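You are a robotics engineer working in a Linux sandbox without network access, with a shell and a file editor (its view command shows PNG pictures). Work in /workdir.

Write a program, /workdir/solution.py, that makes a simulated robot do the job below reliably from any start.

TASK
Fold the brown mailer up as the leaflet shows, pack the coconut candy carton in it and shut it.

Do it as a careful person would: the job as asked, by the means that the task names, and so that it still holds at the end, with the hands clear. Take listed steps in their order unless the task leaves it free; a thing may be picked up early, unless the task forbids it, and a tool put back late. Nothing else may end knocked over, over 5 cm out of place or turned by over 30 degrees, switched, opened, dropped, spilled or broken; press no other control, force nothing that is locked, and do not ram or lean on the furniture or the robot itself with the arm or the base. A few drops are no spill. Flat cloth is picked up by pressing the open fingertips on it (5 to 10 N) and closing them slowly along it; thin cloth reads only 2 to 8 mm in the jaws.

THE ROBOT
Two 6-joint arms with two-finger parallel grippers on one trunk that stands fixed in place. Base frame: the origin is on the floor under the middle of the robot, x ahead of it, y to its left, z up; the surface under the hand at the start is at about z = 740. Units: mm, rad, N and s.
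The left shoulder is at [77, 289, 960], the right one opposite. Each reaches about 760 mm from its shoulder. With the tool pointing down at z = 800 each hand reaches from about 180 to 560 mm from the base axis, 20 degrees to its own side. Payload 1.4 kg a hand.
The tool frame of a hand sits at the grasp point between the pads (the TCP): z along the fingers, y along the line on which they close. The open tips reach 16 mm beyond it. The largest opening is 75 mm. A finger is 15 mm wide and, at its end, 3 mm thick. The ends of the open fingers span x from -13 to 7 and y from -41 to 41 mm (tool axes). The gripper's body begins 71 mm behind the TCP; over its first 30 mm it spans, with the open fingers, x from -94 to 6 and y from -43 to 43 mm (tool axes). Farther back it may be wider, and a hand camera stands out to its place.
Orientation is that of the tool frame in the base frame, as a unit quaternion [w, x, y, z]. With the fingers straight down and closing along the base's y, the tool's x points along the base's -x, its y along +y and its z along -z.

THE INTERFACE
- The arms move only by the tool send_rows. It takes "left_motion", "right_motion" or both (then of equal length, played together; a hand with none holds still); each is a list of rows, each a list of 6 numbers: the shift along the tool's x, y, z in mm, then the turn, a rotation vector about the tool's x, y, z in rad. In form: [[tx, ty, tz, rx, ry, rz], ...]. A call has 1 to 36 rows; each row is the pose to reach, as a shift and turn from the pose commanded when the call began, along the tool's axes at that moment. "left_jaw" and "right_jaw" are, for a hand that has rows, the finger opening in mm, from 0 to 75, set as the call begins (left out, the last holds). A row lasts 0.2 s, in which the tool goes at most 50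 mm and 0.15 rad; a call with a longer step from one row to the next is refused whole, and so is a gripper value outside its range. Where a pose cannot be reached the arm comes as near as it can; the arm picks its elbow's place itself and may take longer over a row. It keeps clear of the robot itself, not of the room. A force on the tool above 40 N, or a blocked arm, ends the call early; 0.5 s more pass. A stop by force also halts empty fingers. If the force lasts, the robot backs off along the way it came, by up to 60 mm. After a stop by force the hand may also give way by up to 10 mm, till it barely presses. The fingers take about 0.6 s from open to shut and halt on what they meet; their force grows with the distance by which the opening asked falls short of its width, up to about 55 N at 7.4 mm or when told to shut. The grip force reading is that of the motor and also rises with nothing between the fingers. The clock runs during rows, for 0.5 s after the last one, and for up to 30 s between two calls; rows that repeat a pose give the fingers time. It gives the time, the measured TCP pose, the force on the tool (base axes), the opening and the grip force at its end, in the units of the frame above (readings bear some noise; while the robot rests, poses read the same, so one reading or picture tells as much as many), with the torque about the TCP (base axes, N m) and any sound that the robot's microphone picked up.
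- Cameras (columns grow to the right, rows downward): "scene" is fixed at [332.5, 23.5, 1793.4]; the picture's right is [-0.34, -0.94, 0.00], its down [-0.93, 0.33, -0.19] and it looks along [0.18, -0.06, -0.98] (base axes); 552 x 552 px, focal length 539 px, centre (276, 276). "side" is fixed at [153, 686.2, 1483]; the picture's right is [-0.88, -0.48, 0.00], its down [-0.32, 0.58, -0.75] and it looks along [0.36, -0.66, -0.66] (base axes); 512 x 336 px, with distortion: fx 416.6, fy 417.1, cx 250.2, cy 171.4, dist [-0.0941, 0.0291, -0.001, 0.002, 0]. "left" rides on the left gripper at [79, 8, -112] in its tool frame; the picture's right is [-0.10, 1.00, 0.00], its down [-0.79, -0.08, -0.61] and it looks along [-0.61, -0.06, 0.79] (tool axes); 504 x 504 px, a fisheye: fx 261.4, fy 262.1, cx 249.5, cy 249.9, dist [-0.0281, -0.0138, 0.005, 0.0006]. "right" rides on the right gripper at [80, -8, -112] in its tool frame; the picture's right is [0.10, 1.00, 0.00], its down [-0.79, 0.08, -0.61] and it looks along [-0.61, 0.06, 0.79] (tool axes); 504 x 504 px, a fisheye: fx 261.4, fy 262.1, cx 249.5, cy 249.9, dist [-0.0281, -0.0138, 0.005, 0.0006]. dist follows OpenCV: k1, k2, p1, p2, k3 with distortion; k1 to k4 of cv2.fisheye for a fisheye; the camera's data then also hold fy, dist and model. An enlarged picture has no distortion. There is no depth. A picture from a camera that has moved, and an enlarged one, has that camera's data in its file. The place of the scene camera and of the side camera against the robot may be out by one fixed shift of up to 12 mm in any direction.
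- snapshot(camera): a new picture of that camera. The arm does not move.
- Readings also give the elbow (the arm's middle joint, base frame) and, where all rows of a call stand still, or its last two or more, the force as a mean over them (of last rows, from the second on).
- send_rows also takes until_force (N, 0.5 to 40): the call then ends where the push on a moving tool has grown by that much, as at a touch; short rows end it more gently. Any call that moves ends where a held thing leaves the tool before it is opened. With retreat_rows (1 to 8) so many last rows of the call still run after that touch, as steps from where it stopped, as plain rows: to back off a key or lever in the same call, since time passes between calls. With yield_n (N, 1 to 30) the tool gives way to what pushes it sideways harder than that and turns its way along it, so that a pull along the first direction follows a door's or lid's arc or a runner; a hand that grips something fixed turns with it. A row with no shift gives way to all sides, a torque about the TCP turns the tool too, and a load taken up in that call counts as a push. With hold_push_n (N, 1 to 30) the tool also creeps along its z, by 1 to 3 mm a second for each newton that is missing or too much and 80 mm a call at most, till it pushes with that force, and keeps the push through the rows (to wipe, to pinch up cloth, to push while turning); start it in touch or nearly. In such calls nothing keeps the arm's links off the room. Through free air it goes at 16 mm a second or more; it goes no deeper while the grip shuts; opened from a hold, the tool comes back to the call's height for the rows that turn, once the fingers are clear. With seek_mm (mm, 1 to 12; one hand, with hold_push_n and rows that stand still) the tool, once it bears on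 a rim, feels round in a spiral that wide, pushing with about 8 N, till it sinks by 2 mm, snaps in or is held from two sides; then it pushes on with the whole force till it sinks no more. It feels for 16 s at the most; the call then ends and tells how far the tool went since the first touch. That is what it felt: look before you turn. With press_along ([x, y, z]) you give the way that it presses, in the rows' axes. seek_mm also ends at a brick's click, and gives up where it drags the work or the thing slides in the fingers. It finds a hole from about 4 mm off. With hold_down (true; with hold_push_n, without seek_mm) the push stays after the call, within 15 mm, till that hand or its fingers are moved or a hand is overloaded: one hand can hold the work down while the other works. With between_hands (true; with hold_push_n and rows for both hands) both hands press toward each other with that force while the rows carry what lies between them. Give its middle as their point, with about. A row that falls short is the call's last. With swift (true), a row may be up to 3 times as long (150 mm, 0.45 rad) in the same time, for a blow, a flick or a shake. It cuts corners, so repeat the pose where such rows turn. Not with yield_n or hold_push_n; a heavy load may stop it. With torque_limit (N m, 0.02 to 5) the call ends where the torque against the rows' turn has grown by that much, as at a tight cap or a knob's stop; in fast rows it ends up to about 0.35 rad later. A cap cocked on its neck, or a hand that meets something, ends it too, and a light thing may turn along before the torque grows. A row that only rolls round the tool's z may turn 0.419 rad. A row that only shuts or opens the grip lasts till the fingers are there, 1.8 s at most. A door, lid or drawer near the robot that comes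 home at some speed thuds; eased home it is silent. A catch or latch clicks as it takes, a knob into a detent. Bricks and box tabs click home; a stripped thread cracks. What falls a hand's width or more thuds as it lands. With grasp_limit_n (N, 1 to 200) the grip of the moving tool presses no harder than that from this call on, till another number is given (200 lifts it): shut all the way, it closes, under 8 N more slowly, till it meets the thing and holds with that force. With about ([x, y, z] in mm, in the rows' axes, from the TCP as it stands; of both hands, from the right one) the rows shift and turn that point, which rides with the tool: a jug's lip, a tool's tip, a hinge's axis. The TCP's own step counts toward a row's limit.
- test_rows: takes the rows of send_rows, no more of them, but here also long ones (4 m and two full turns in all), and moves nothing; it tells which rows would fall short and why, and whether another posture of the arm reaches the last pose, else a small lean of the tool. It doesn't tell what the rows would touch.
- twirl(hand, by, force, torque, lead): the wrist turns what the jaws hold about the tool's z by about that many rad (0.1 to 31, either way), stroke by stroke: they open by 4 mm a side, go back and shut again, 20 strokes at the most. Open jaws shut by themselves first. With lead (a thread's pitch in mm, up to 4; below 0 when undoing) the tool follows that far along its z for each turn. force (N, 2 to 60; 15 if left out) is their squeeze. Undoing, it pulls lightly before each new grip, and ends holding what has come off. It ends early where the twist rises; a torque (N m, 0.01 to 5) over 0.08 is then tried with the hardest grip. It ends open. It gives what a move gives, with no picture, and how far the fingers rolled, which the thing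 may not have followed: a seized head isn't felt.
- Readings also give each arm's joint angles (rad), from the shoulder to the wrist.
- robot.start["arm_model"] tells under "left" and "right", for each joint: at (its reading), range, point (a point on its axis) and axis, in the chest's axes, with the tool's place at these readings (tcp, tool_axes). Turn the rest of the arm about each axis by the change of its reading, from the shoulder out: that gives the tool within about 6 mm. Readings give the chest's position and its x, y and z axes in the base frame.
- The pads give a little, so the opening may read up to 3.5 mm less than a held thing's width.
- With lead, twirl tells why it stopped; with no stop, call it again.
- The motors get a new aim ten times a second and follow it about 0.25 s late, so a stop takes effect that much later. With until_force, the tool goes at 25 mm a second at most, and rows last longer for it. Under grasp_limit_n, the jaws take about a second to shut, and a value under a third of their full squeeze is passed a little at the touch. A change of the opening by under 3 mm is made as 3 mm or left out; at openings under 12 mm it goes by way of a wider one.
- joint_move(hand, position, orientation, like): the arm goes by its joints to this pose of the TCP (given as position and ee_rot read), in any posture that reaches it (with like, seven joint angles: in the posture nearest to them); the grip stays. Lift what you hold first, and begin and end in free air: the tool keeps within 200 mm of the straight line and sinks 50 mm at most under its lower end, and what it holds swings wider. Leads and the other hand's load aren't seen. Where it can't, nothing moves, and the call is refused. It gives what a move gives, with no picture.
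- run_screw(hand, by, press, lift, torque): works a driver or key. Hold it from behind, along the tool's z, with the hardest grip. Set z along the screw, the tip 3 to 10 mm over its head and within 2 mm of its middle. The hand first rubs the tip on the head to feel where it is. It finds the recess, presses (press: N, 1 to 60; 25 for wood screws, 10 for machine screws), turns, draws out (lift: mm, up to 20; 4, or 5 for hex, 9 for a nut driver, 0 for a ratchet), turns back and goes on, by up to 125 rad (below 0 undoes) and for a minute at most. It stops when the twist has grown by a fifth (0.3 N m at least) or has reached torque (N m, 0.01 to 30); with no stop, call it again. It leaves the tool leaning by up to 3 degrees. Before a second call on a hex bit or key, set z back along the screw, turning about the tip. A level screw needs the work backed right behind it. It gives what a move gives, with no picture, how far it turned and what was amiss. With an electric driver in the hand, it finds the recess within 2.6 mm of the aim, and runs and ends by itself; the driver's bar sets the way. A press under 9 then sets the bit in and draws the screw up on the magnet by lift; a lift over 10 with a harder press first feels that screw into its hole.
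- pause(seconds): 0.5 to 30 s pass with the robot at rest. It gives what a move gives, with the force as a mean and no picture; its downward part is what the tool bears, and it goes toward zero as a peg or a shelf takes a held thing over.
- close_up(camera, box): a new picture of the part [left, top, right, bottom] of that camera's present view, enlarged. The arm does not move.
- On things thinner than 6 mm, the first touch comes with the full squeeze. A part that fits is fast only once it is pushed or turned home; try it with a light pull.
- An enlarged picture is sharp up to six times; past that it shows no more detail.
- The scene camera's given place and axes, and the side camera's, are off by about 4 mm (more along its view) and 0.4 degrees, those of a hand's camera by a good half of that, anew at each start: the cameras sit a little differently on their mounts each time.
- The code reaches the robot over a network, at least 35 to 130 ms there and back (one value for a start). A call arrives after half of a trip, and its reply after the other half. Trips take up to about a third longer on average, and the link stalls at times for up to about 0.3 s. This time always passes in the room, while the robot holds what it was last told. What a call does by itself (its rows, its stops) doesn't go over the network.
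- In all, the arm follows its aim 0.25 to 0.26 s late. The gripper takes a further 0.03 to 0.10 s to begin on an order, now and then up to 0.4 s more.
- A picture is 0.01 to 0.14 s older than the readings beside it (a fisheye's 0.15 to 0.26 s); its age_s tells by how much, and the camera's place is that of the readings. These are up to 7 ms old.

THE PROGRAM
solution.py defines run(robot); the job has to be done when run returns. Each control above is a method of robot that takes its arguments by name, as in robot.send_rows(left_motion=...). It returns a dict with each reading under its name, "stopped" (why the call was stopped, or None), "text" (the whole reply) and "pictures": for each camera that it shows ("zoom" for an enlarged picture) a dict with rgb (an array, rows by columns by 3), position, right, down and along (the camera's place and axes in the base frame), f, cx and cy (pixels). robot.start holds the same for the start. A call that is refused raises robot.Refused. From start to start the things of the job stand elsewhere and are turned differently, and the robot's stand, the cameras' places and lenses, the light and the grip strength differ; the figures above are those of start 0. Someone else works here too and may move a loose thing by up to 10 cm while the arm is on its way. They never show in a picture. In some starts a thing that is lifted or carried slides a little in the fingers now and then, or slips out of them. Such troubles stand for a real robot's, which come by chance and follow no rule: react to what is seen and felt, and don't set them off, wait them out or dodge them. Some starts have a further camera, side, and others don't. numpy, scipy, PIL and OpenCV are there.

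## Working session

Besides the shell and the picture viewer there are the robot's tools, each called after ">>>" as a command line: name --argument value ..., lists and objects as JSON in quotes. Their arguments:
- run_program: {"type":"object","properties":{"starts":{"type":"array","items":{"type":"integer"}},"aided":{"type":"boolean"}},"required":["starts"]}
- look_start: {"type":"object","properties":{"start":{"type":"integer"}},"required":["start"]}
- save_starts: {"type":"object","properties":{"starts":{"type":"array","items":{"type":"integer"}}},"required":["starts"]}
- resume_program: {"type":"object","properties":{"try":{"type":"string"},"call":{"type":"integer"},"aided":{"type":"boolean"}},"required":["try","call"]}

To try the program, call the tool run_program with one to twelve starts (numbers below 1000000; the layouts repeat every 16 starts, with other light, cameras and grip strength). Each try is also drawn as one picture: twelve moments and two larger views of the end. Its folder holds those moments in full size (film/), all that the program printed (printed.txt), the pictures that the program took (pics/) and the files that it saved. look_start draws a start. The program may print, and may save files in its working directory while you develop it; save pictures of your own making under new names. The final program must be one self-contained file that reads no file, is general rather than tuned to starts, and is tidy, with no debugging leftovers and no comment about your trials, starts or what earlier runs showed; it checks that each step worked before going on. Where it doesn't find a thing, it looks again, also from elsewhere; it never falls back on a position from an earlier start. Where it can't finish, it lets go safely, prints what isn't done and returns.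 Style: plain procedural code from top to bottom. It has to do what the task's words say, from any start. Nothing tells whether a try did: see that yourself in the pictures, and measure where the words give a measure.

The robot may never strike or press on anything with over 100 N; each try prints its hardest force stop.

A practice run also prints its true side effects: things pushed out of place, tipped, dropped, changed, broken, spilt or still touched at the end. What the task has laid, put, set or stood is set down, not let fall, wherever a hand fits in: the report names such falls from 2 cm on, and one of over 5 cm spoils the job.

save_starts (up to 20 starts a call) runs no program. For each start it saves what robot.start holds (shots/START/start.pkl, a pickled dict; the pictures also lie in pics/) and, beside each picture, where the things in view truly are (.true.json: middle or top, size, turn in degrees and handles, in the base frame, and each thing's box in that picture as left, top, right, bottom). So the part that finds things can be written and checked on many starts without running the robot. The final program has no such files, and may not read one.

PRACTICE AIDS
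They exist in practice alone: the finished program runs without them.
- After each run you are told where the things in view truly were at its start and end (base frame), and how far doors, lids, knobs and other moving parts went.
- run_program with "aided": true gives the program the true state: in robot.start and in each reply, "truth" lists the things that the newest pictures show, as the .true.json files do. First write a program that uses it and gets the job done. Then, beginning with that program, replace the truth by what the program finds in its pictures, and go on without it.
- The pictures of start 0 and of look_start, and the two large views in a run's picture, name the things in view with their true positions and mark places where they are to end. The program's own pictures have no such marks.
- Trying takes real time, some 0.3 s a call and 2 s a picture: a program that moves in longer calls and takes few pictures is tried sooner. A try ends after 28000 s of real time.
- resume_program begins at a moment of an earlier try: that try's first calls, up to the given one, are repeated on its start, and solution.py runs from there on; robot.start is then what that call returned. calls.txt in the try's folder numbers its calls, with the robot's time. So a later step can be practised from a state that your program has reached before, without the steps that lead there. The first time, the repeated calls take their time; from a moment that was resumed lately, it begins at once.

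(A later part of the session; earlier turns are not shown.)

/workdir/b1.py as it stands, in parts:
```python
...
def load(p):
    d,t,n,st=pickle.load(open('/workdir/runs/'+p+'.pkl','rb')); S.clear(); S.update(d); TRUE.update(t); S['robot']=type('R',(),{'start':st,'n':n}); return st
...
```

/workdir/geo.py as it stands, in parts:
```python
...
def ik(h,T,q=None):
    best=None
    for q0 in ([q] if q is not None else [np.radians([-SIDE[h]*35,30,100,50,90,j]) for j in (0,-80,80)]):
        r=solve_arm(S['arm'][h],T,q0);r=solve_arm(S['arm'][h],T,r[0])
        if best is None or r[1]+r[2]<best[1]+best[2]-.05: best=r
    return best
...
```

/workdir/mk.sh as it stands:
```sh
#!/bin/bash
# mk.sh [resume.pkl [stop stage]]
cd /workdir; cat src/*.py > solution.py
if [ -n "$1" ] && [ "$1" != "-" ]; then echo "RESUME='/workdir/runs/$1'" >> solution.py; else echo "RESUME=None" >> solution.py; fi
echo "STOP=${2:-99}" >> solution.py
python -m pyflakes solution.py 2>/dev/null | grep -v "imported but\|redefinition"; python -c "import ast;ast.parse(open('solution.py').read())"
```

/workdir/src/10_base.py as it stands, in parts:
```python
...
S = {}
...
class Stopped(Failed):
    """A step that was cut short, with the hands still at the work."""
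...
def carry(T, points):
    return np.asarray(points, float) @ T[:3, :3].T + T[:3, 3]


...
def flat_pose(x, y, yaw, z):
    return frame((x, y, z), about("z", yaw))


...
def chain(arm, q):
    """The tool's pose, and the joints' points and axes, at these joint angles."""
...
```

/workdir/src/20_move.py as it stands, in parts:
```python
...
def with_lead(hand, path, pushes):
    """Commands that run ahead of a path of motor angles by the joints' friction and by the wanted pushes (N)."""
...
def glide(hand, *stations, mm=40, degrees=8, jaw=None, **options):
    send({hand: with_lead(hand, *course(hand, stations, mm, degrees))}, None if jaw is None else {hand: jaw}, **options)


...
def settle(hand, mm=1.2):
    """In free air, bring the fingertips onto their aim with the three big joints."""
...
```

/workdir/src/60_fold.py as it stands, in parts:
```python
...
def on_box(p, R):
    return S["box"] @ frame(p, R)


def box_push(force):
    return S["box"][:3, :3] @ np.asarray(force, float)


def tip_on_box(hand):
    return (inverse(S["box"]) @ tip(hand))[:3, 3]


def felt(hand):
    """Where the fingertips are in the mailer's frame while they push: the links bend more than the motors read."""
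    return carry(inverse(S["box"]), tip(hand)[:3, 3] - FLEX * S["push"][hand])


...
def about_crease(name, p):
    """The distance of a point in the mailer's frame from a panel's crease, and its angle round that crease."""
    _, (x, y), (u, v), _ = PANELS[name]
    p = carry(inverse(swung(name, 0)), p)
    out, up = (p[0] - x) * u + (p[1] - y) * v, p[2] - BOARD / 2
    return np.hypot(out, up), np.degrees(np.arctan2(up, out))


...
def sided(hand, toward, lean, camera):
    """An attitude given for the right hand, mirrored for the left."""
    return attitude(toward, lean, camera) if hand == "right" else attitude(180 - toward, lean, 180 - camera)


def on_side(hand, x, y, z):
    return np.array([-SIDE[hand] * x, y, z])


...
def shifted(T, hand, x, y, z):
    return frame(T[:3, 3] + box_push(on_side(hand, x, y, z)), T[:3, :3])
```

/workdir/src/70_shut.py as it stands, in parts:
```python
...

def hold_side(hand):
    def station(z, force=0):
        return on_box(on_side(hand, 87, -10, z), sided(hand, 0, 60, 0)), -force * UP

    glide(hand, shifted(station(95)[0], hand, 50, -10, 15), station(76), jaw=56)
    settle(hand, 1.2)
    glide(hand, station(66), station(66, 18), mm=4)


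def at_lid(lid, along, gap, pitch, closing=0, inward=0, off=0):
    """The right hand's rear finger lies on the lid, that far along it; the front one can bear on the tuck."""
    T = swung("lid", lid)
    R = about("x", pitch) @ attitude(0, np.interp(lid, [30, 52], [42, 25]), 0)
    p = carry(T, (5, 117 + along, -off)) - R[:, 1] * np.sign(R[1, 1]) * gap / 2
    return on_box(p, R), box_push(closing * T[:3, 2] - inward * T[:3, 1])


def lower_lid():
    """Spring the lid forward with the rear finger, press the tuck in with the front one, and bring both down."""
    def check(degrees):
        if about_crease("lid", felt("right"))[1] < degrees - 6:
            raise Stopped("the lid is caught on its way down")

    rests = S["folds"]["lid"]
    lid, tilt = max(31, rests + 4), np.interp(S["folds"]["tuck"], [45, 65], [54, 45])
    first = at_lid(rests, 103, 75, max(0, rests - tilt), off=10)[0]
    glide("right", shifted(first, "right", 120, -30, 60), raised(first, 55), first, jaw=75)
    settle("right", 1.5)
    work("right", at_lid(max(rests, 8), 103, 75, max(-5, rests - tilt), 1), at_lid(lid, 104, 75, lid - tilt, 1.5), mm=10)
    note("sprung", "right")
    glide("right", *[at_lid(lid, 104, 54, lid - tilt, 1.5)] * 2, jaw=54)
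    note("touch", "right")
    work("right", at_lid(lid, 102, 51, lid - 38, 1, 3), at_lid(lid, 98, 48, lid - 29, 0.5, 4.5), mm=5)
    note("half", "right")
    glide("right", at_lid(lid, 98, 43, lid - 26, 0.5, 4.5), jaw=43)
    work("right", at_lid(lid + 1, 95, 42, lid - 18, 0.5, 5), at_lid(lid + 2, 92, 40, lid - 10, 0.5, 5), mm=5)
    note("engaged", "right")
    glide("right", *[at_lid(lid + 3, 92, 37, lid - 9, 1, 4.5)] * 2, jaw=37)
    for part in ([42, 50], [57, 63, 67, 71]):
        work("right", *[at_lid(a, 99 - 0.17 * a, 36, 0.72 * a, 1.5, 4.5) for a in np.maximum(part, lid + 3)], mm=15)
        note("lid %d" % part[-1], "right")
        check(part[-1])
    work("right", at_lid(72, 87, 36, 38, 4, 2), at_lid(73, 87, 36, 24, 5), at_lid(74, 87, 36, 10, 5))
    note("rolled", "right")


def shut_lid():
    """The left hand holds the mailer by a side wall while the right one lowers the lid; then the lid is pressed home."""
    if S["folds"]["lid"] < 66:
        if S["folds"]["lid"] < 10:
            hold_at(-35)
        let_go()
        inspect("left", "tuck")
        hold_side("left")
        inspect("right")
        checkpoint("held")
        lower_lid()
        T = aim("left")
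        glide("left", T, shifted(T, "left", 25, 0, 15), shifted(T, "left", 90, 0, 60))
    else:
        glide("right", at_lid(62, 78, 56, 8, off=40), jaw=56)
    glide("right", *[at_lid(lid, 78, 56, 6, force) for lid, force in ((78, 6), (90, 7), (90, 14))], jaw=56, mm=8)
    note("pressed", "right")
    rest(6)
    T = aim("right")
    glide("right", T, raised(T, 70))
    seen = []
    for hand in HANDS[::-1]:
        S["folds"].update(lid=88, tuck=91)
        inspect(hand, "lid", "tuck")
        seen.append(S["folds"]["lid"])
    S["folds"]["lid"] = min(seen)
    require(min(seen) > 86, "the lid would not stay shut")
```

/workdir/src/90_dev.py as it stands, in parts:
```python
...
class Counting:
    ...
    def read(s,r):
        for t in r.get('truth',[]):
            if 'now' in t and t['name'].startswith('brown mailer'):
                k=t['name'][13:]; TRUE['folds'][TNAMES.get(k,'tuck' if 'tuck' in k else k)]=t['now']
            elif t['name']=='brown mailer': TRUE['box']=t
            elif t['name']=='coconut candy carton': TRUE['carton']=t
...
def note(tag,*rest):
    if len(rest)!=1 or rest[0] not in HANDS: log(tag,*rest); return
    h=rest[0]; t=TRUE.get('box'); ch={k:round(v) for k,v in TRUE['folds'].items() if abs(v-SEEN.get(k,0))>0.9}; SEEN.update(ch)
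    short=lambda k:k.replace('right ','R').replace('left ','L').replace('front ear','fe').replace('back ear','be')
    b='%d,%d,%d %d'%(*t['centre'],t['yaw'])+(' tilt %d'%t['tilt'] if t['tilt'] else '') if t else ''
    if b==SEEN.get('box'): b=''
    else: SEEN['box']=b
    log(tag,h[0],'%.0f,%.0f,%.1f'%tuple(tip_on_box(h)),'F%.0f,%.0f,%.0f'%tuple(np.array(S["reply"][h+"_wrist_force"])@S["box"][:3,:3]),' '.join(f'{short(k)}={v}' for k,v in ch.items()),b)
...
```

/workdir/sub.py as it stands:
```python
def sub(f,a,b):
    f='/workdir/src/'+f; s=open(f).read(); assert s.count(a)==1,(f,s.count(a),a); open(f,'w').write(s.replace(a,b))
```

View /workdir/v/a.png

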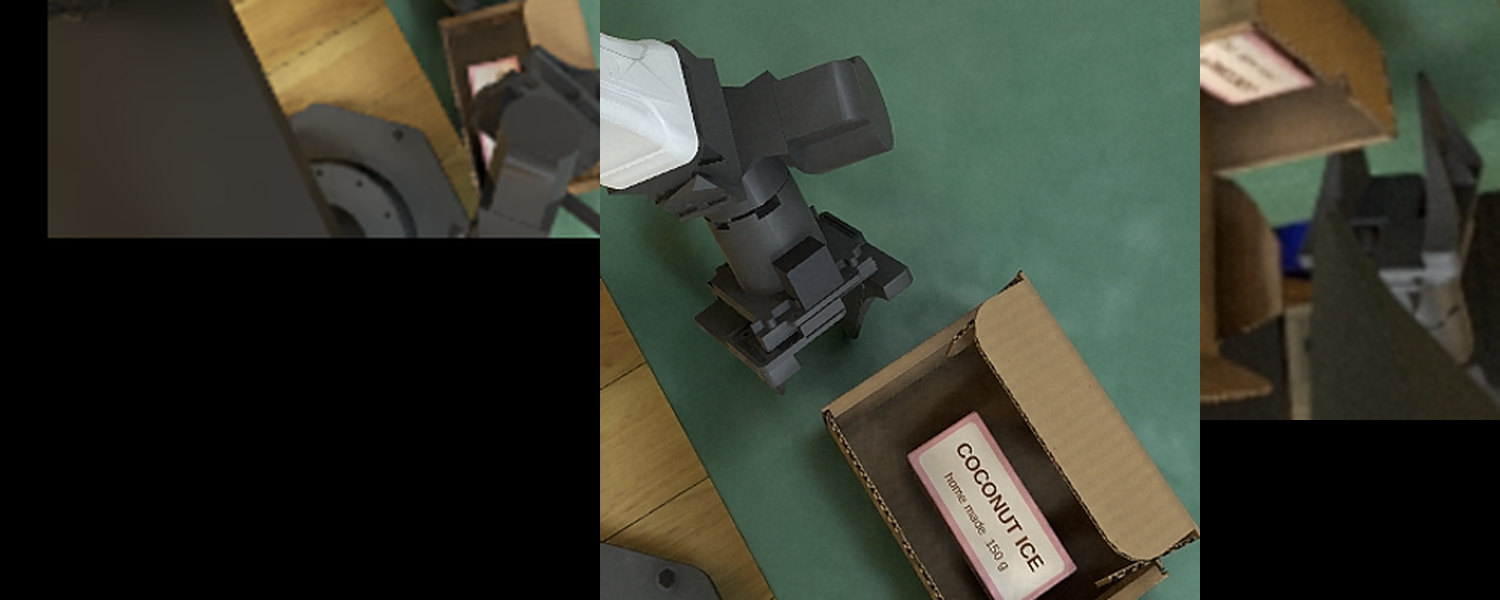

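```bash
cd /workdir && python - <<'E'
from sub import sub
s=open('src/70_shut.py').read()
a=s.index('def hold_side('); b=s.index('def at_lid(')
s=s[:a]+'''def hold_side(hand):
    """Press the mailer down by its edge, with one pad on top of the side wall and the other fingertip against it."""
    def station(x, z, inward=0, down=0):
        return on_box(on_side(hand, x, -8, z), sided(hand, 0, 66, -90)), box_push(on_side(hand, -inward, 0, -down))

    glide(hand, station(150, 85), station(108, 59), jaw=17)
    settle(hand, 1.2)
    glide(hand, station(91, 58), station(91, 53), station(91, 53, 4, 20), mm=4)
    note("holds", hand)


'''+s[b:]
s=s.replace('''        if about_crease("lid", felt("right"))[1] < degrees - 6:
''','''        if tip_on_box("left")[2] < 32:
            raise Stopped("the left hand has slipped off the side wall")
        if about_crease("lid", felt("right"))[1] < degrees - 6:
''')
s=s.replace('''    note("sprung", "right")
''','''    note("sprung", "right")
    check(lid)
''').replace('''    note("engaged", "right")
''','''    note("engaged", "right")
    note("holds", "left")
    check(lid)
''').replace('''    note("rolled", "right")
''','''    note("rolled", "right")
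    note("holds", "left")
''').replace('''        glide("left", T, shifted(T, "left", 25, 0, 15), shifted(T, "left", 90, 0, 60))''','''        glide("left", T, shifted(T, "left", 25, 0, 10), shifted(T, "left", 90, 0, 60), jaw=24)''')
open('src/70_shut.py','w').write(s)
E
./mk.sh '059_start110/s17.pkl'; python dry2.py -a | sed -n '/## shut_lid/,$p'; cat > /tmp/t.py <<'E'
import sys; sys.path.insert(0,'/workdir')
from geo import *
import dev
for run in ('057_start109','057_start110','057_start102'):
  d,t,n,st=pickle.load(open('/workdir/runs/%s/s14.pkl'%run,'rb')); S.update(d)
  for x,y,yaw in ((440,-35,-90),(460,-20,-85),(420,-50,-95)):
    S['box']=flat_pose(x,y,yaw,S['table'])
    q,m,tw=ik('left',on_box((-91,-8,53),sided('left',0,66,-90))); S['aim']['left']=q
    qc=with_lead('left',[q],[box_push((4,0,-20))])[0]; T=chain(S['arm']['left'],qc)[0]
    print(round(m,1),round(tw,1),np.degrees(q).round(),np.degrees(qc).round(),carry(T,(79,0,-112)).round(),T[:3,3].round())
E
python /tmp/t.py
```

```text
## shut_lid [] 221
232 lower_lid:103<shut_lid:135 9 {'right panel': (3, 'body', 'tuck')}
233 lower_lid:106<shut_lid:135 2 {'right panel': (-1, 'body', 'tuck')}
234 lower_lid:108<shut_lid:135 4 {'right panel': (0, 'body', 'tuck')}
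## step_aside ['left', 'right'] 245
0.0 0.0 [11. 52. 99.  4. 25. 26.] [ 13.  58. 101.   5.  45.  23.] [335. 164. 787.] [417.  88. 708.]
0.0 0.0 [  9.  51. 103.  -3.  26.  32.] [ 10.  57. 105.  -1.  46.  29.] [336. 168. 788.] [426. 101. 709.]
0.0 0.0 [13. 53. 95. 12. 24. 21.] [15. 59. 97. 11. 45. 18.] [335. 159. 785.] [409.  75. 706.]
0.0 0.0 [ 10.  51. 100.   7.  27.  23.] [ 12.  57. 103.   7.  47.  20.] [329. 174. 785.] [410.  98. 705.]
0.0 0.0 [  8.  50. 104.  -1.  28.  28.] [ 10.  56. 106.   1.  47.  25.] [330. 177. 786.] [418. 110. 706.]
0.0 0.0 [13. 53. 96. 14. 26. 17.] [14. 59. 99. 13. 46. 14.] [330. 169. 784.] [403.  85. 704.]
0.0 0.0 [10. 52. 99. 10. 26. 23.] [ 12.  57. 102.   9.  46.  20.] [330. 175. 789.] [409.  99. 707.]
0.0 0.0 [  8.  51. 103.   3.  27.  28.] [ 10.  56. 105.   3.  47.  25.] [330. 178. 790.] [417. 111. 707.]
0.0 0.0 [13. 53. 95. 17. 25. 17.] [14. 59. 98. 15. 46. 14.] [330. 170. 788.] [400.  85. 706.]
```

>>> resume_program --try "059_start110" --call 654 --aided true

```text
start 110: the program ran to its end; ended at 1085 s after 56 calls; force stops 0; side effects: none; picture: runs/060_start110/film.png
truly, at the start (base frame, mm): brown mailer middle [420.0, 320.0, 741.0], turned -98.0 degrees; coconut candy carton middle [710.0, 30.0, 756.0], turned -115.0 degrees; brown mailer inside top [424.0, 320.0, 743.0], turned -98.0 degrees; brown mailer front wall middle [334.0, 332.0, 741.0], turned to 0.0 degrees (shut 90.0, open 0.0); brown mailer right front ear middle [319.0, 217.0, 741.0], turned to -0.0 degrees (shut 90.0, open 0.0); brown mailer right outer wall middle [404.0, 199.0, 741.0], turned to -0.0 degrees (shut 90.0, open 0.0); brown mailer left front ear middle [350.0, 447.0, 741.0], turned to -0.0 degrees (shut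 90.0, open 0.0); brown mailer right wall top middle [400.0, 167.0, 741.0], turned to 0.0 degrees (shut 90.0, open 0.0); brown mailer right inner wall middle [396.0, 135.0, 741.0], turned to 0.0 degrees (shut 90.0, open 0.0); brown mailer left outer wall middle [437.0, 442.0, 741.0], turned to -0.0 degrees (shut 90.0, open 0.0); brown mailer back wall middle [508.0, 308.0, 741.0], turned to -0.0 degrees (shut 90.0, open 0.0); brown mailer right back ear middle [491.0, 194.0, 741.0], turned to 0.0 degrees (shut 90.0, open 0.0); brown mailer left wall top middle [441.0, 474.0, 741.0], turned to 0.0 degrees (shut 90.0, open 0.0); cross pin middle [611.0, -304.0, 754.0], turned -90.0 degrees; cross pin middle [611.0, -268.0, 754.0], turned -90.0 degrees; cross pin middle [611.0, -232.0, 754.0], turned -90.0 degrees
truly, at the end (base frame, mm): brown mailer right wall top middle [439.0, -118.0, 799.0], turned to 93.5 degrees (shut 90.0, open 0.0); brown mailer right outer wall middle [440.0, -122.0, 771.0], turned to 89.5 degrees (shut 90.0, open 0.0); brown mailer right inner wall middle [439.0, -114.0, 771.0], turned to 85.8 degrees (shut 90.0, open 0.0); brown mailer right lid wing middle [439.0, -107.0, 776.0], turned to 99.1 degrees (shut 90.0, open 0.0); cross pin middle [611.0, -304.0, 754.0], turned -90.0 degrees; cross pin middle [611.0, -268.0, 754.0], turned -90.0 degrees; brown mailer left wall top middle [432.0, 62.0, 799.0], turned to 94.1 degrees (shut 90.0, open 0.0); cross pin middle [611.0, -232.0, 754.0], turned -90.0 degrees; brown mailer left outer wall middle [432.0, 65.0, 771.0], turned to 89.5 degrees (shut 90.0, open 0.0); brown mailer front wall middle [376.0, -30.0, 770.0], turned to 89.4 degrees (shut 90.0, open 0.0); brown mailer left inner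 wall middle [432.0, 58.0, 771.0], turned to 85.2 degrees (shut 90.0, open 0.0); brown mailer tuck flap middle [380.0, -30.0, 769.0], turned to 88.0 degrees (shut 90.0, open 0.0); pin rest middle [610.0, -250.0, 749.0], turned -90.0 degrees; brown mailer left lid wing middle [433.0, 50.0, 776.0], turned to 99.8 degrees (shut 90.0, open 0.0); cross pin middle [612.0, -196.0, 754.0], turned -90.0 degrees; brown mailer lid middle [436.0, -28.0, 797.0], turned to 91.5 degrees (shut 90.0, open 0.0)
truly, parts that move: brown mailer front wall turns from 90 (shut) to 0 (open) degrees: 0 at the start, 0 to 90.6 on the way, 89.4 at the end; brown mailer right front ear turns from 90 (shut) to 0 (open) degrees: -0 at the start, -0 to -0 on the way, -0 at the end; brown mailer right outer wall turns from 90 (shut) to 0 (open) degrees: -0 at the start, -0 to 89.6 on the way, 89.5 at the end; brown mailer left front ear turns from 90 (shut) to 0 (open) degrees: -0 at the start, -0 to -0 on the way, -0 at the end; brown mailer right wall top turns from 90 (shut) to 0 (open) degrees: 0 at the start, 0 to 93.6 on the way, 93.5 at the end; brown mailer right inner wall turns from 90 (shut) to 0 (open) degrees: 0 at the start, 0 to 85.8 on the way, 85.8 at the end; brown mailer left outer wall turns from 90 (shut) to 0 (open) degrees: -0 at the start, -0 to 90.5 on the way, 89.5 at the end; brown mailer back wall turns from 90 (shut) to 0 (open) degrees: -0 at the start, -0 to 91.3 on the way, 90.8 at the end
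done: the mailer is folded, packed and shut
```

```bash
cd /workdir; cat runs/060_start110/log.txt | cut -c1-170
```

```text
## 18 shut_lid ()
look663 0.31 [err 0.5 -3.1 0.2 lid -5/-4 Rwing 94/99] l -215,-71,160.8 F-1,1,3 front=90 Rfe=90 Router=90 Lfe=90 Rtop=94 Rinner=86 Louter=90 back=90 Rbe=90 Ltop=94 Linner=
look668 0.29 [err 0.0 -0.8 0.5 lid -4/-4] r 215,-76,154.7 F1,4,-0  436,-29,741 -88
look672 0.33 [err -0.9 -2.0 0.0 lid -5/-4 tuck 69/66] l -217,-64,159.3 F1,4,0  
holds l -93,-9,46.5 F-4,0,18  
look681 0.29 [err -0.3 -1.7 0.4 lid -5/-4] r 215,-77,154.6 F1,-1,0  
== held call 681 t 1034
sprung r 6,-21,161.1 F-0,8,1 back=91 lid=23 
touch r 5,-17,157.2 F2,-7,-1 lid=28 
half r 9,-14,135.4 F-1,5,2 lid=30 tuck=93 
engaged r 11,-19,116.8 F-2,3,3 lid=42 tuck=111 
holds l -93,-9,45.8 F-1,-0,19  
lid 50 r 10,-29,97.7 F0,-1,3 lid=55 tuck=116 
  restart stopped in row 4 (right hand): the held thing left the tool; the commanded pose is now the measured one
lid 71 r 11,-34,70.2 F-0,-2,3 back=90 lid=74 
rolled r 11,-47,71.7 F2,-2,2 front=89 back=91 lid=80 tuck=97 
holds l -95,-8,45.5 F-0,-4,20  
pressed r 15,-64,54.2 F1,-2,18 lid=92 tuck=88 435,-28,741 -88
look704 0.32 [err 0.0 -1.2 0.6 lid 92/92 tuck 93/88] r 216,-76,154.3 F1,0,-2  436,-28,741 -88
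look709 0.35 [err -0.3 -1.3 0.6 lid 93/92 tuck 92/88] l -217,-62,160.3 F1,1,-0  
== s18 call 709 t 1080
END {'name': 'coconut candy carton', 'centre': [431.0, -37.0, 759.0], 'size': [110.0, 52.0, 32.0], 'yaw': -88.0, 'tilt': 0, 'foot_top_z': [743.0, 775.0]} {'front': 89.4, 
```

```bash
cd /workdir
cat src/30_see.py src/35_find.py src/40_calib.py; grep -h "^edge\|^pried" runs/05[1-7]*/log.txt | awk '{print $1,$2,$3}' | paste - - | awk '{print $2,$6}' | tr '\n' ';'
```

```text
# ---------------------------------------------------------------- pictures

def camera_pose(picture):
    axes = np.array([picture["right"], picture["down"], picture["along"]]).T
    return frame(picture["position"], Rotation.from_matrix(axes).as_matrix())


def project(picture, T, points):
    """Pixels (column, row) of points, for a camera at pose T."""
    d = (points - T[:3, 3]) @ T[:3, :3]
    if picture.get("model") == "fisheye":
        r = np.hypot(d[..., 0], d[..., 1]) + 1e-9
        a, k = np.arctan2(r, d[..., 2]), picture["dist"]
        s = a * (1 + a ** 2 * (k[0] + a ** 2 * (k[1] + a ** 2 * (k[2] + a ** 2 * k[3])))) / r
        x, y = d[..., 0] * s, d[..., 1] * s
    else:
        z = np.maximum(d[..., 2], 1e-3)
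        x, y = d[..., 0] / z, d[..., 1] / z
        if picture.get("model") == "radial":
            k1, k2, p1, p2, k3 = picture["dist"]
            r2 = np.minimum(x * x + y * y, 2.0)
            s = 1 + r2 * (k1 + r2 * (k2 + r2 * k3))
            x, y = x * s + 2 * p1 * x * y + p2 * (r2 + 2 * x * x), y * s + p1 * (r2 + 2 * y * y) + 2 * p2 * x * y
    return np.stack([picture["cx"] + picture["f"] * x, picture["cy"] + picture.get("fy", picture["f"]) * y], -1) - 0.5


HAND_BALLS = np.array([(x, y, -96, 33) for x in (-70, -18) for y in (-20, 20)] + [(-44, 0, z, 40) for z in (-135, -170, -205)])
FINGER_BALLS = np.array([(0, 2, -4, 8), (-4, 3, -14, 12), (-11, 4, -27, 17), (-22, 5, -44, 24), (-35, 6, -62, 30)])
CAMERA_BALLS = np.array([(80, 0, -128, 24), (55, 0, -142, 14), (30, 0, -153, 14), (5, 0, -164, 14)])


def arm_balls(hand, T, own):
    """Balls (x, y, z, radius) that cover a hand at T; unless its own camera asks, also the arm and that camera."""
    fingers = FINGER_BALLS + (0, S["reply"][hand + "_finger_gap"] / 2, 0, 0)
    balls = np.vstack([HAND_BALLS, fingers, fingers * (1, -1, 1, 1)] + [CAMERA_BALLS] * (not own))
    balls = np.c_[carry(T, balls[:, :3]), balls[:, 3]]
    if own:
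        return balls
    joints = chain(S["arm"][hand], angles(hand))[1]
    return np.vstack([balls] + [np.c_[np.linspace(joints[i], joints[i + 1], n), np.full(n, 48)] for i, n in ((1, 8), (2, 8), (3, 3))])


def behind_arms(picture, points):
    """Which points the robot hides from the picture's camera."""
    eye = picture["pose"][:3, 3]
    far = np.linalg.norm(points - eye, axis=-1)
    rays, hidden = (points - eye) / far[..., None], np.zeros(far.shape, bool)
    for ball in picture["balls"]:
        along = rays @ (ball[:3] - eye)
        hidden |= (along > 0) & (along < far + ball[3]) & (np.sum((ball[:3] - eye) ** 2) - along ** 2 < ball[3] ** 2)
    return hidden


def camera_of(hand):
    arm = S["arm"][hand]
    return tip_pose(arm, angles(hand) - PLAY * S["lead"][hand]) @ arm["camera"]


def placed(picture, camera):
    """The picture with its camera's true pose, and with where the arms were."""
    pose = camera_of(camera) if camera in HANDS else S["scene"] @ camera_pose(picture)
    return dict(picture, pose=pose, balls=np.vstack([arm_balls(h, tip(h), h == camera) for h in HANDS]))


def look(camera):
    if camera in HANDS:
        rest()
    return placed(S["robot"].snapshot(camera=camera)["pictures"][camera], camera)


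def look_closer(p, mm):
    """The scene camera's enlarged picture of what lies within so many mm of a point; None where that is out of its view."""
    whole = S["robot"].start["pictures"]["scene"]
    pose, size = S["scene"] @ camera_pose(whole), np.array(whole["rgb"].shape[1::-1])
    middle, half = project(whole, pose, p), mm * whole["f"] / np.linalg.norm(p - pose[:3, 3])
    low, high = np.clip(middle - half, 0, size), np.clip(middle + half, 0, size)
    if (high - low).min() < half / 2:
        return None
    return placed(S["robot"].close_up(camera="scene", box=[int(v) for v in (*low, *high)])["pictures"]["zoom"], "scene")


def sample(image, pixels):
    return ndimage.map_coordinates(image, [pixels[..., 1], pixels[..., 0]], order=1, mode="nearest")


def redness(picture):
    """Above zero on brown board, below on the green table."""
    rgb = cv2.GaussianBlur(picture["rgb"].astype(np.float32), (0, 0), 0.6)
    return (rgb[..., 0] - rgb[..., 1]) / (rgb.sum(-1) + 30)


def find_edges(picture, red, T, points, outward, reach):
    """Search across projected edges for the step from board to table. Gives where found, the normals, and which."""
    pixels = project(picture, T, points)
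    way = project(picture, T, points + np.cross([0, 0, 1], outward)) - pixels
    normal = np.stack([way[:, 1], -way[:, 0]], 1) / (np.linalg.norm(way, axis=1)[:, None] + 1e-9)
    normal *= np.sign(np.sum(normal * (project(picture, T, points + outward) - pixels), 1))[:, None]
    steps = np.arange(-reach - 3, reach + 3.01, 0.5)
    v = sample(red, pixels[:, None] + normal[:, None] * steps[None, :, None])
    drop = v[:, 2:-6] - v[:, 6:-2]
    best = np.where((v[:, :-8] > 0.02) & (v[:, 8:] < -0.03), drop, 0)
    i, k = np.arange(len(v)), best.argmax(1)
    inside = ((pixels > 3) & (pixels < np.array(red.shape[::-1]) - 4)).all(1)
    found = (best[i, k] > 0.05) & inside & (k > 0) & (k < best.shape[1] - 1)
    k = np.clip(k, 1, best.shape[1] - 2)
    a, b, c = drop[i, k - 1], drop[i, k], drop[i, k + 1]
    at = steps[4:-4][k] + 0.5 * np.clip(0.5 * (a - c) / np.minimum(a - 2 * b + c, -1e-9), -1, 1)
    return pixels + normal * (at[:, None] - 0.33), normal, found


def nudged(T, x):
    return frame(T[:3, 3] + x[:3], turn(x[3:] / 200) @ T[:3, :3])


def fit_camera(picture, T, reaches, trust=0.005):
    """The camera's pose in the frame of the flat blank, from a guess T, and how firmly the picture fixes it."""
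    flat, ways = along_edges(OUTLINE, 4)
    outward = np.c_[ways[:, 1], -ways[:, 0], np.zeros(len(ways))]
    points = np.c_[flat, np.full(len(flat), BOARD / 2)] + 0.45 * outward
    red, x = redness(picture), np.zeros(6)
    for reach in reaches:
        seen, normal, found = find_edges(picture, red, nudged(T, x), points, outward, reach)

        def misses(v):
            across = np.sum((project(picture, nudged(T, v), points[found]) - seen[found]) * normal[found], 1)
            return np.r_[across, v * (0.1 if reach > 10 else trust)]

        fit = least_squares(misses, x, loss="cauchy", f_scale=max(0.5, reach / 5))
        x = fit.x
    good = int(np.sum(np.abs(fit.fun[:-6]) < 0.7))
    if good < 50 or good < 0.75 * found.sum():
        return None
    spread = 0.6 ** 2 * np.linalg.inv(fit.jac.T @ fit.jac) + np.diag([0.35, 0.35, 0.35, 0.3, 0.3, 0.3]) ** 2
    return nudged(T, x), np.linalg.cholesky(np.linalg.inv(spread)).T


FINGERTIPS = np.array([[5.0, -39, 0], [5.0, 39, 0]])


def find_fingertips(pictures, camera):
    """The pixels of the open fingers' tips, which stand dark against whatever the hand has looked at."""
    bright = np.max([cv2.GaussianBlur(p["rgb"].max(-1).astype(np.float32), (0, 0), 0.5) for p in pictures], 0)
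    out = []
    for u, v in project(pictures[0], camera, FINGERTIPS):
        du, dv = np.meshgrid(np.arange(-12, 12, 0.25), np.arange(-12, 14, 0.25))
        patch = sample(bright, np.stack([u + du, v + dv], -1))
        dark = patch < (np.percentile(patch, 3) + np.median(patch[:12])) / 2
        top = int(np.argmax(dark.sum(1) >= 6))
        out.append((u + du[top:top + 8][dark[top:top + 8]].mean(), v + dv[top, 0]))
    return np.array(out)


# ---------------------------------------------------------------- finding the blank, the table's edge and the carton

CARTON = np.array([110.0, 52.0, 32.0])


def from_above(picture, image, middle, half, mm, z):
    """What the picture shows of a level plane, as a square map whose rows follow x; NaN where it shows nothing."""
    steps = np.arange(-half, half + 0.1, mm)
    grid = np.stack(np.broadcast_arrays(middle[0] + steps[:, None], middle[1] + steps, z), -1)
    pixels = project(picture, picture["pose"], grid).astype(np.float32)
    shown = cv2.remap(image, pixels[..., 0], pixels[..., 1], cv2.INTER_LINEAR, borderValue=np.nan)
    return np.where(behind_arms(picture, grid), np.float32(np.nan), shown)


def stencil(polygon, yaw, mm):
    """A polygon, turned, as a map with the origin in its middle."""
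    half = int(np.linalg.norm(polygon, axis=1).max() / mm) + 6
    corners = (polygon @ about("z", yaw)[:2, :2].T / mm + half) * 4 + 1.5
    fine = cv2.fillPoly(np.zeros((8 * half + 4,) * 2, np.float32), [np.round(corners[:, ::-1]).astype(np.int32)], 1)
    return cv2.resize(fine, None, fx=0.25, fy=0.25, interpolation=cv2.INTER_AREA)


def spread(image, weights):
    return cv2.filter2D(image, -1, weights / weights.sum(), borderType=cv2.BORDER_CONSTANT)


def best_place(scores, yaws, middle, half, mm):
    k, i, j = np.unravel_index(np.argmax(scores), np.shape(scores))
    return flat_pose(middle[0] - half + i * mm, middle[1] - half + j * mm, yaws[k], S["table"]), scores[k][i, j]


def find_blank(picture):
    """The flat blank's rough pose: board inside its outline, table all round it."""
    middle, half, mm, yaws = (470, 80), 550, 5, np.arange(-180, 180, 4)
    lit = picture["rgb"].max(-1) > 50
    board = np.nan_to_num(from_above(picture, np.clip(15 * redness(picture), -1, 1) * lit, middle, half, mm, S["table"]))
    scores = []
    for yaw in yaws:
        inside = stencil(OUTLINE - (0, 70), yaw, mm)
        scores.append(spread(board, inside) - spread(board, cv2.dilate(inside, np.ones((7, 7))) - inside))
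    T, score = best_place(scores, yaws, middle, half, mm)
    return T @ frame((0, -70, 0)) if score > 0.7 else None


def find_table_edge(picture):
    """The x at which the green table begins."""
    green = from_above(picture, redness(picture), (400, 0), 400, 4, S["table"]) < -0.04
    width = cv2.morphologyEx(green.astype(np.uint8), cv2.MORPH_OPEN, np.ones((5, 5))).sum(1)
    return 4.0 * np.argmax(width >= 15)


def edge_maps(picture):
    """For twelve directions, how clearly an edge runs that way at each pixel (0 to 1): sharp, and widened for a rough search."""
    if "edges" not in picture:
        image = cv2.GaussianBlur(np.log(picture["rgb"].astype(np.float32) + 15), (0, 0), 0.8)
        gx, gy = (cv2.Sobel(image, -1, *d, scale=1 / 8) for d in ((1, 0), (0, 1)))
        xx, xy, yy = (cv2.GaussianBlur((a * b).sum(-1), (0, 0), 0.6) for a, b in ((gx, gx), (gx, gy), (gy, gy)))
        sharp = []
        for c, s, _ in (heading(15 * k) for k in range(12)):
            across, along = (np.sqrt(np.abs(v)) for v in (xx * s * s - 2 * xy * c * s + yy * c * c, xx * c * c + 2 * xy * c * s + yy * s * s))
            sharp.append(across / (across + along + 0.07))
        picture["edges"] = np.array([sharp, [cv2.GaussianBlur(cv2.dilate(m, np.ones((3, 3))), (0, 0), 1.5) for m in sharp]])
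    return picture["edges"]


def edge_votes(picture, points, ways, rough=False):
    """How well the picture bears out an edge at each point: above zero for, below against, zero where it is out of view."""
    maps = edge_maps(picture)[int(rough)]
    pixels = project(picture, picture["pose"], points)
    way = project(picture, picture["pose"], points + ways) - pixels
    k = np.round(np.arctan2(way[..., 1], way[..., 0]) * 12 / np.pi).astype(int) % 12
    u, v = np.moveaxis(np.round(pixels).astype(int), -1, 0)
    inside = (u >= 0) & (v >= 0) & (u < maps.shape[2]) & (v < maps.shape[1])
    return (maps[k, v * inside, u * inside] - 0.25) * inside * np.minimum(1, 2 * np.linalg.norm(way, axis=-1))


def slide_edges(T, views, mm, step, degrees, rough=False):
    """Shift and turn the pose T till its edges fit best. A view is a picture with the edges that show in it, in T's frame."""
    shifts = np.arange(-mm, mm + 0.01, step)
    shifts = np.stack(np.meshgrid(shifts, shifts, 0), -1).reshape(-1, 1, 3)
    found = []
    for angle in degrees:
        turned = T @ frame(R=about("z", angle))
        votes = sum(edge_votes(picture, carry(turned, points) + shifts, ways @ turned[:3, :3].T, rough).sum(1) for picture, points, ways in views)
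        found.append((votes.max(), angle, frame(turned[:3, 3] + shifts[votes.argmax(), 0], turned[:3, :3])))
    votes, _, T = max(found)
    return T, votes / max(1, sum(len(points) for _, points, _ in views))


def carton_view(picture, T):
    """The carton's edges that show in the picture."""
    eye, points, ways = carry(inverse(T), picture["pose"][:3, 3]), [], []
    middle = CARTON * UP / 2
    for axis in range(3):
        for a, b in ((-1, -1), (-1, 1), (1, -1), (1, 1)):
            corner = np.roll((0, a, b), axis)
            if np.any(corner * (eye - middle - corner * CARTON / 2) > 0):
                for s in np.arange(3 - CARTON[axis] / 2, CARTON[axis] / 2 - 2, 5):
                    points.append(middle + corner * CARTON / 2 + s * np.eye(3)[axis])
                    ways.append(np.eye(3)[axis])
    shown = ~behind_arms(picture, carry(T, points))
    return picture, np.array(points)[shown], np.array(ways)[shown]


def fit_carton(picture, T):
    for mm, step, degrees, rough in ((30, 3, range(-12, 13, 4), True), (4, 1, range(-4, 5), False)):
        T, votes = slide_edges(T, [carton_view(picture, T)], mm, step, degrees, rough)
    return T, votes


def find_carton(picture, middle, half):
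    """Look for a rectangle like the carton's top that is brighter than what lies beyond each side, then fit its edges."""
    mm, yaws, (a, b), scores = 3, np.arange(0, 180, 6), CARTON[:2] / 2, []
    image = np.where(picture["rgb"].max(-1) > 20, np.log(picture["rgb"].min(-1).astype(np.float32) + 20), np.float32(np.nan))
    bright = from_above(picture, image, middle, half, mm, S["table"] + CARTON[2])
    seen, bright = np.isfinite(bright).astype(np.float32), np.nan_to_num(bright)
    too_far = np.abs(middle[0] + np.arange(-half, half + 0.1, mm)[:, None] - 490) > 290

    def mean(yaw, x0, x1, y0, y1):
        weights = stencil(np.array([(x0, y0), (x1, y0), (x1, y1), (x0, y1)]), yaw, mm)
        share = spread(seen, weights)
        return np.where(share > 0.4, spread(bright, weights) / (share + 1e-3), np.nan)

    for yaw in yaws:
        face = mean(yaw, -a, a, -b, b)
        steps = [face - mean(yaw, *strip) for s in (-1, 1) for strip in ((s * a, s * (a + 15), -b, b), (-a, a, s * b, s * (b + 15)))]
        scores.append(np.nan_to_num(np.min(steps, 0) + np.mean(steps, 0) - 3 * np.maximum(0, np.log(150) - face)) * ~too_far)
    T, score = best_place(scores, yaws, middle, half, mm)
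    T, votes = fit_carton(picture, T)
    note("carton score %.2f %.2f" % (score, votes))
    return T if score > 0.4 and votes > 0.23 else None


# ---------------------------------------------------------------- calibration of the arms

ERRORS = np.r_[np.full(6, np.radians(2.0)), np.radians([0.1, 0.15, 0.3]), 3, 3, 3, np.radians([0.7, 0.7, 0.3]),
               3, 2, 3, np.radians([0.5, 0.5, 1.0]), 2, 2, 2, np.radians([0.25, 0.25, 0.25])]
PLAY = np.radians(0.14)


def with_errors(arm, x):
    """The arm as it would be with these errors of its joints, its foot, its hand and its camera's mount."""
    e, foot = x * ERRORS, frame(arm["point"][0])
    return dict(arm, offset=e[:6], sag=e[6:9], foot=foot @ frame(e[9:12], turn(e[12:15])) @ inverse(foot),
                tip=arm["tip"] @ frame(e[15:18], turn(e[18:21])), camera=arm["camera"] @ frame(e[21:24], turn(e[24:27])))


def fit_arms():
    """Fit both arms' errors, and each place where the blank has lain, to the hand cameras' views of it."""
    plain = {h: make_arm(S["robot"].start, h) for h in HANDS}
    n = len(ERRORS)

    def blank_at(x, k):
        own = x[2 * n + 1 + 3 * k:]
        return S["blanks"][k] @ flat_pose(15 * own[0], 15 * own[1], 4 * own[2], 2 * x[2 * n])

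    def misses_of(hand, x):
        arm, out = with_errors(plain[hand], x[:n] if hand == "left" else x[n:2 * n]), []
        blanks = [inverse(blank_at(x, k)) for k in range(len(S["blanks"]))]
        for k, q, T, weight in S["views"][hand]:
            C = blanks[k] @ tip_pose(arm, q) @ arm["camera"]
            out.append(weight @ np.r_[C[:3, 3] - T[:3, 3], 200 * unturn(C[:3, :3] @ T[:3, :3].T)])
        picture, pixels = S["tips"][hand]
        out.append((project(picture, arm["camera"], FINGERTIPS) - pixels).ravel() / 0.5)
        return np.concatenate(out)

    fit = least_squares(lambda x: np.concatenate([misses_of(h, x) for h in HANDS] + [x]),
                        np.zeros(2 * n + 1 + 3 * len(S["blanks"])), loss="soft_l1", f_scale=2.5, max_nfev=15)
    for i, hand in enumerate(HANDS):
        S["arm"][hand] = with_errors(plain[hand], fit.x[i * n:(i + 1) * n])
    S["box"] = blank_at(fit.x, len(S["blanks"]) - 1)
    S["table"] = S["box"][2, 3]
    note("calibrated %.2f" % np.sqrt(np.mean(fit.fun ** 2)), [len(v) for v in S["views"].values()], S["box"][:3, 3], round(yaw_of(S["box"]), 1), fit.x[:2 * n])
    return np.median(np.abs(fit.fun)) < 1.5


def viewpoints(hand, count):
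    """A tour of postures, as varied as those of the work, from which the hand's camera sees much of the blank."""
    chance, found, picture = np.random.default_rng(len(S["blanks"])), [], S["robot"].start["pictures"][hand]
    outline = carry(S["box"], np.insert(along_edges(OUTLINE, 20)[0], 2, BOARD, 1))
    for _ in range(3000):
        p = chance.uniform((290, -90, 80), (min(S["edge"] + 290, 530), 270, 160)) * (1, SIDE[hand], 1) + S["table"] * UP
        toward = toward_shoulder(hand, p)
        T = frame(p, attitude(toward + chance.uniform(-75, 75), chance.uniform(0, 60), toward + chance.uniform(-105, 105)))
        view = {"pose": T @ S["arm"][hand]["camera"], "balls": arm_balls(hand, T, True)}
        seen = (np.abs(project(picture, view["pose"], outline) - 250) < 240).all(1) & ~behind_arms(view, outline)
        q = posture(hand, T) if seen.mean() > 0.45 and clearance(T) > 58 else None
        found += [] if q is None else [q]
        if len(found) == 4 * count:
            break
    chosen, tour = [S["aim"][hand]], [S["aim"][hand]]
    for _ in range(min(count, len(found))):
        chosen.append(max(found, key=lambda q: min(np.linalg.norm(q - c) for c in chosen)))
    while len(tour) < len(chosen):
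        tour.append(min((q for q in chosen if not any(q is t for t in tour)), key=lambda q: np.abs(q - tour[-1]).max()))
    return tour[1:]


def view_blank(hand, count):
    """Look at the flat blank from that many postures, and keep where the camera was in each."""
    pictures, views = [], []
    for q in viewpoints(hand, count):
        swing(**{hand: q})
        pictures.append(look(hand))
        fitted = fit_camera(pictures[-1], inverse(S["box"]) @ pictures[-1]["pose"], (30, 20, 12, 6, 3, 3))
        if fitted:
            views.append((len(S["blanks"]), angles(hand) - PLAY * S["lead"][hand], *fitted))
    step_aside(hand)
    S["tips"][hand] = pictures[0], find_fingertips(pictures, S["arm"][hand]["camera"])
    return views


def survey():
    """Find the flat blank with the scene camera; gives that camera's picture of it, and its pose against the blank."""
    for _ in range(3):
        picture = look("scene")
        S["box"] = find_blank(picture)
        if S["box"] is not None:
            close = look_closer(carry(S["box"], BLANK_MIDDLE), 270)
            fitted = fit_camera(close, inverse(S["box"]) @ close["pose"], (20, 12, 6, 3, 3), 0.05)
            if fitted:
                S.setdefault("edge", find_table_edge(picture))
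                return close, fitted[0]
        rest(2)
    raise Failed("the flat mailer was not found")


def calibrate(count):
    """Learn the errors of the arms and of the scene camera from the flat blank, which has to lie still meanwhile."""
    step_aside(*HANDS)
    after = survey()[1]
    for _ in range(3):
        before, blank = after, S["box"]
        views = {h: view_blank(h, count) for h in HANDS}
        picture, after = survey()
        corners = np.insert(OUTLINE, 2, 0, 1)
        moved = np.abs(project(picture, after, corners) - project(picture, before, corners)).max()
        note("moved %.1f" % moved)
        if moved > 4 or min(len(v) for v in views.values()) < count / 2:
            continue
        S["blanks"].append(blank)
        for hand in HANDS:
            S["views"][hand] += views[hand]
        if fit_arms():
            S["scene"] = S["box"] @ after @ inverse(camera_pose(picture))
            return
    raise Failed("the arms could not be calibrated")
r 16;r 114;r 15;r 22;r 51;r 18;r 56;r 111;r 16;r -27,-100,3.1;57 -21,-102,2.5;56 r;59 r;57 r;54 r;56 r;54 r;57 r;54 r;58 r;54 ;
```

```bash
cd /workdir && for f in runs/05[1-7]*/log.txt; do echo -n "$(echo $f | cut -d/ -f2): "; grep -h "^edge\|^pried" $f | awk '{ if ($1=="edge") printf "L%s>",$2; else {m=""; for(i=1;i<=NF;i++) if ($i ~ /^front=/) m=$i; printf "%s/%s %s; ",$2,$3,m} }'; echo; done | grep ">"; grep -n "note(\|record(\|checkpoint(\|TRUE" src/[1-8]*.py | grep -v '^\S*\s*\(note\|record\|checkpoint\)(' 
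```

```text
051_start1: Lr>58/16 front=15; Lr>64/114 ; Lr>58/15 front=14; Lr>59/22 front=22; Lr>54/51 front=54; 
051_start10: Lr>58/18 front=17; Lr>55/56 front=58; 
051_start15: Lr>61/111 ; Lr>57/16 front=14; Lr>
051_start6: Lr>57/19 front=17; Lr>56/57 front=57; 
057_start102: L15>59/111 front=1; L9>57/23 front=24; L15>54/56 front=58; 
057_start107: L9>56/27 front=27; L15>54/65 front=67; 
057_start109: L9>57/22 front=22; L15>54/53 front=54; 
057_start110: L9>58/25 front=25; L15>54/55 front=57; 
```

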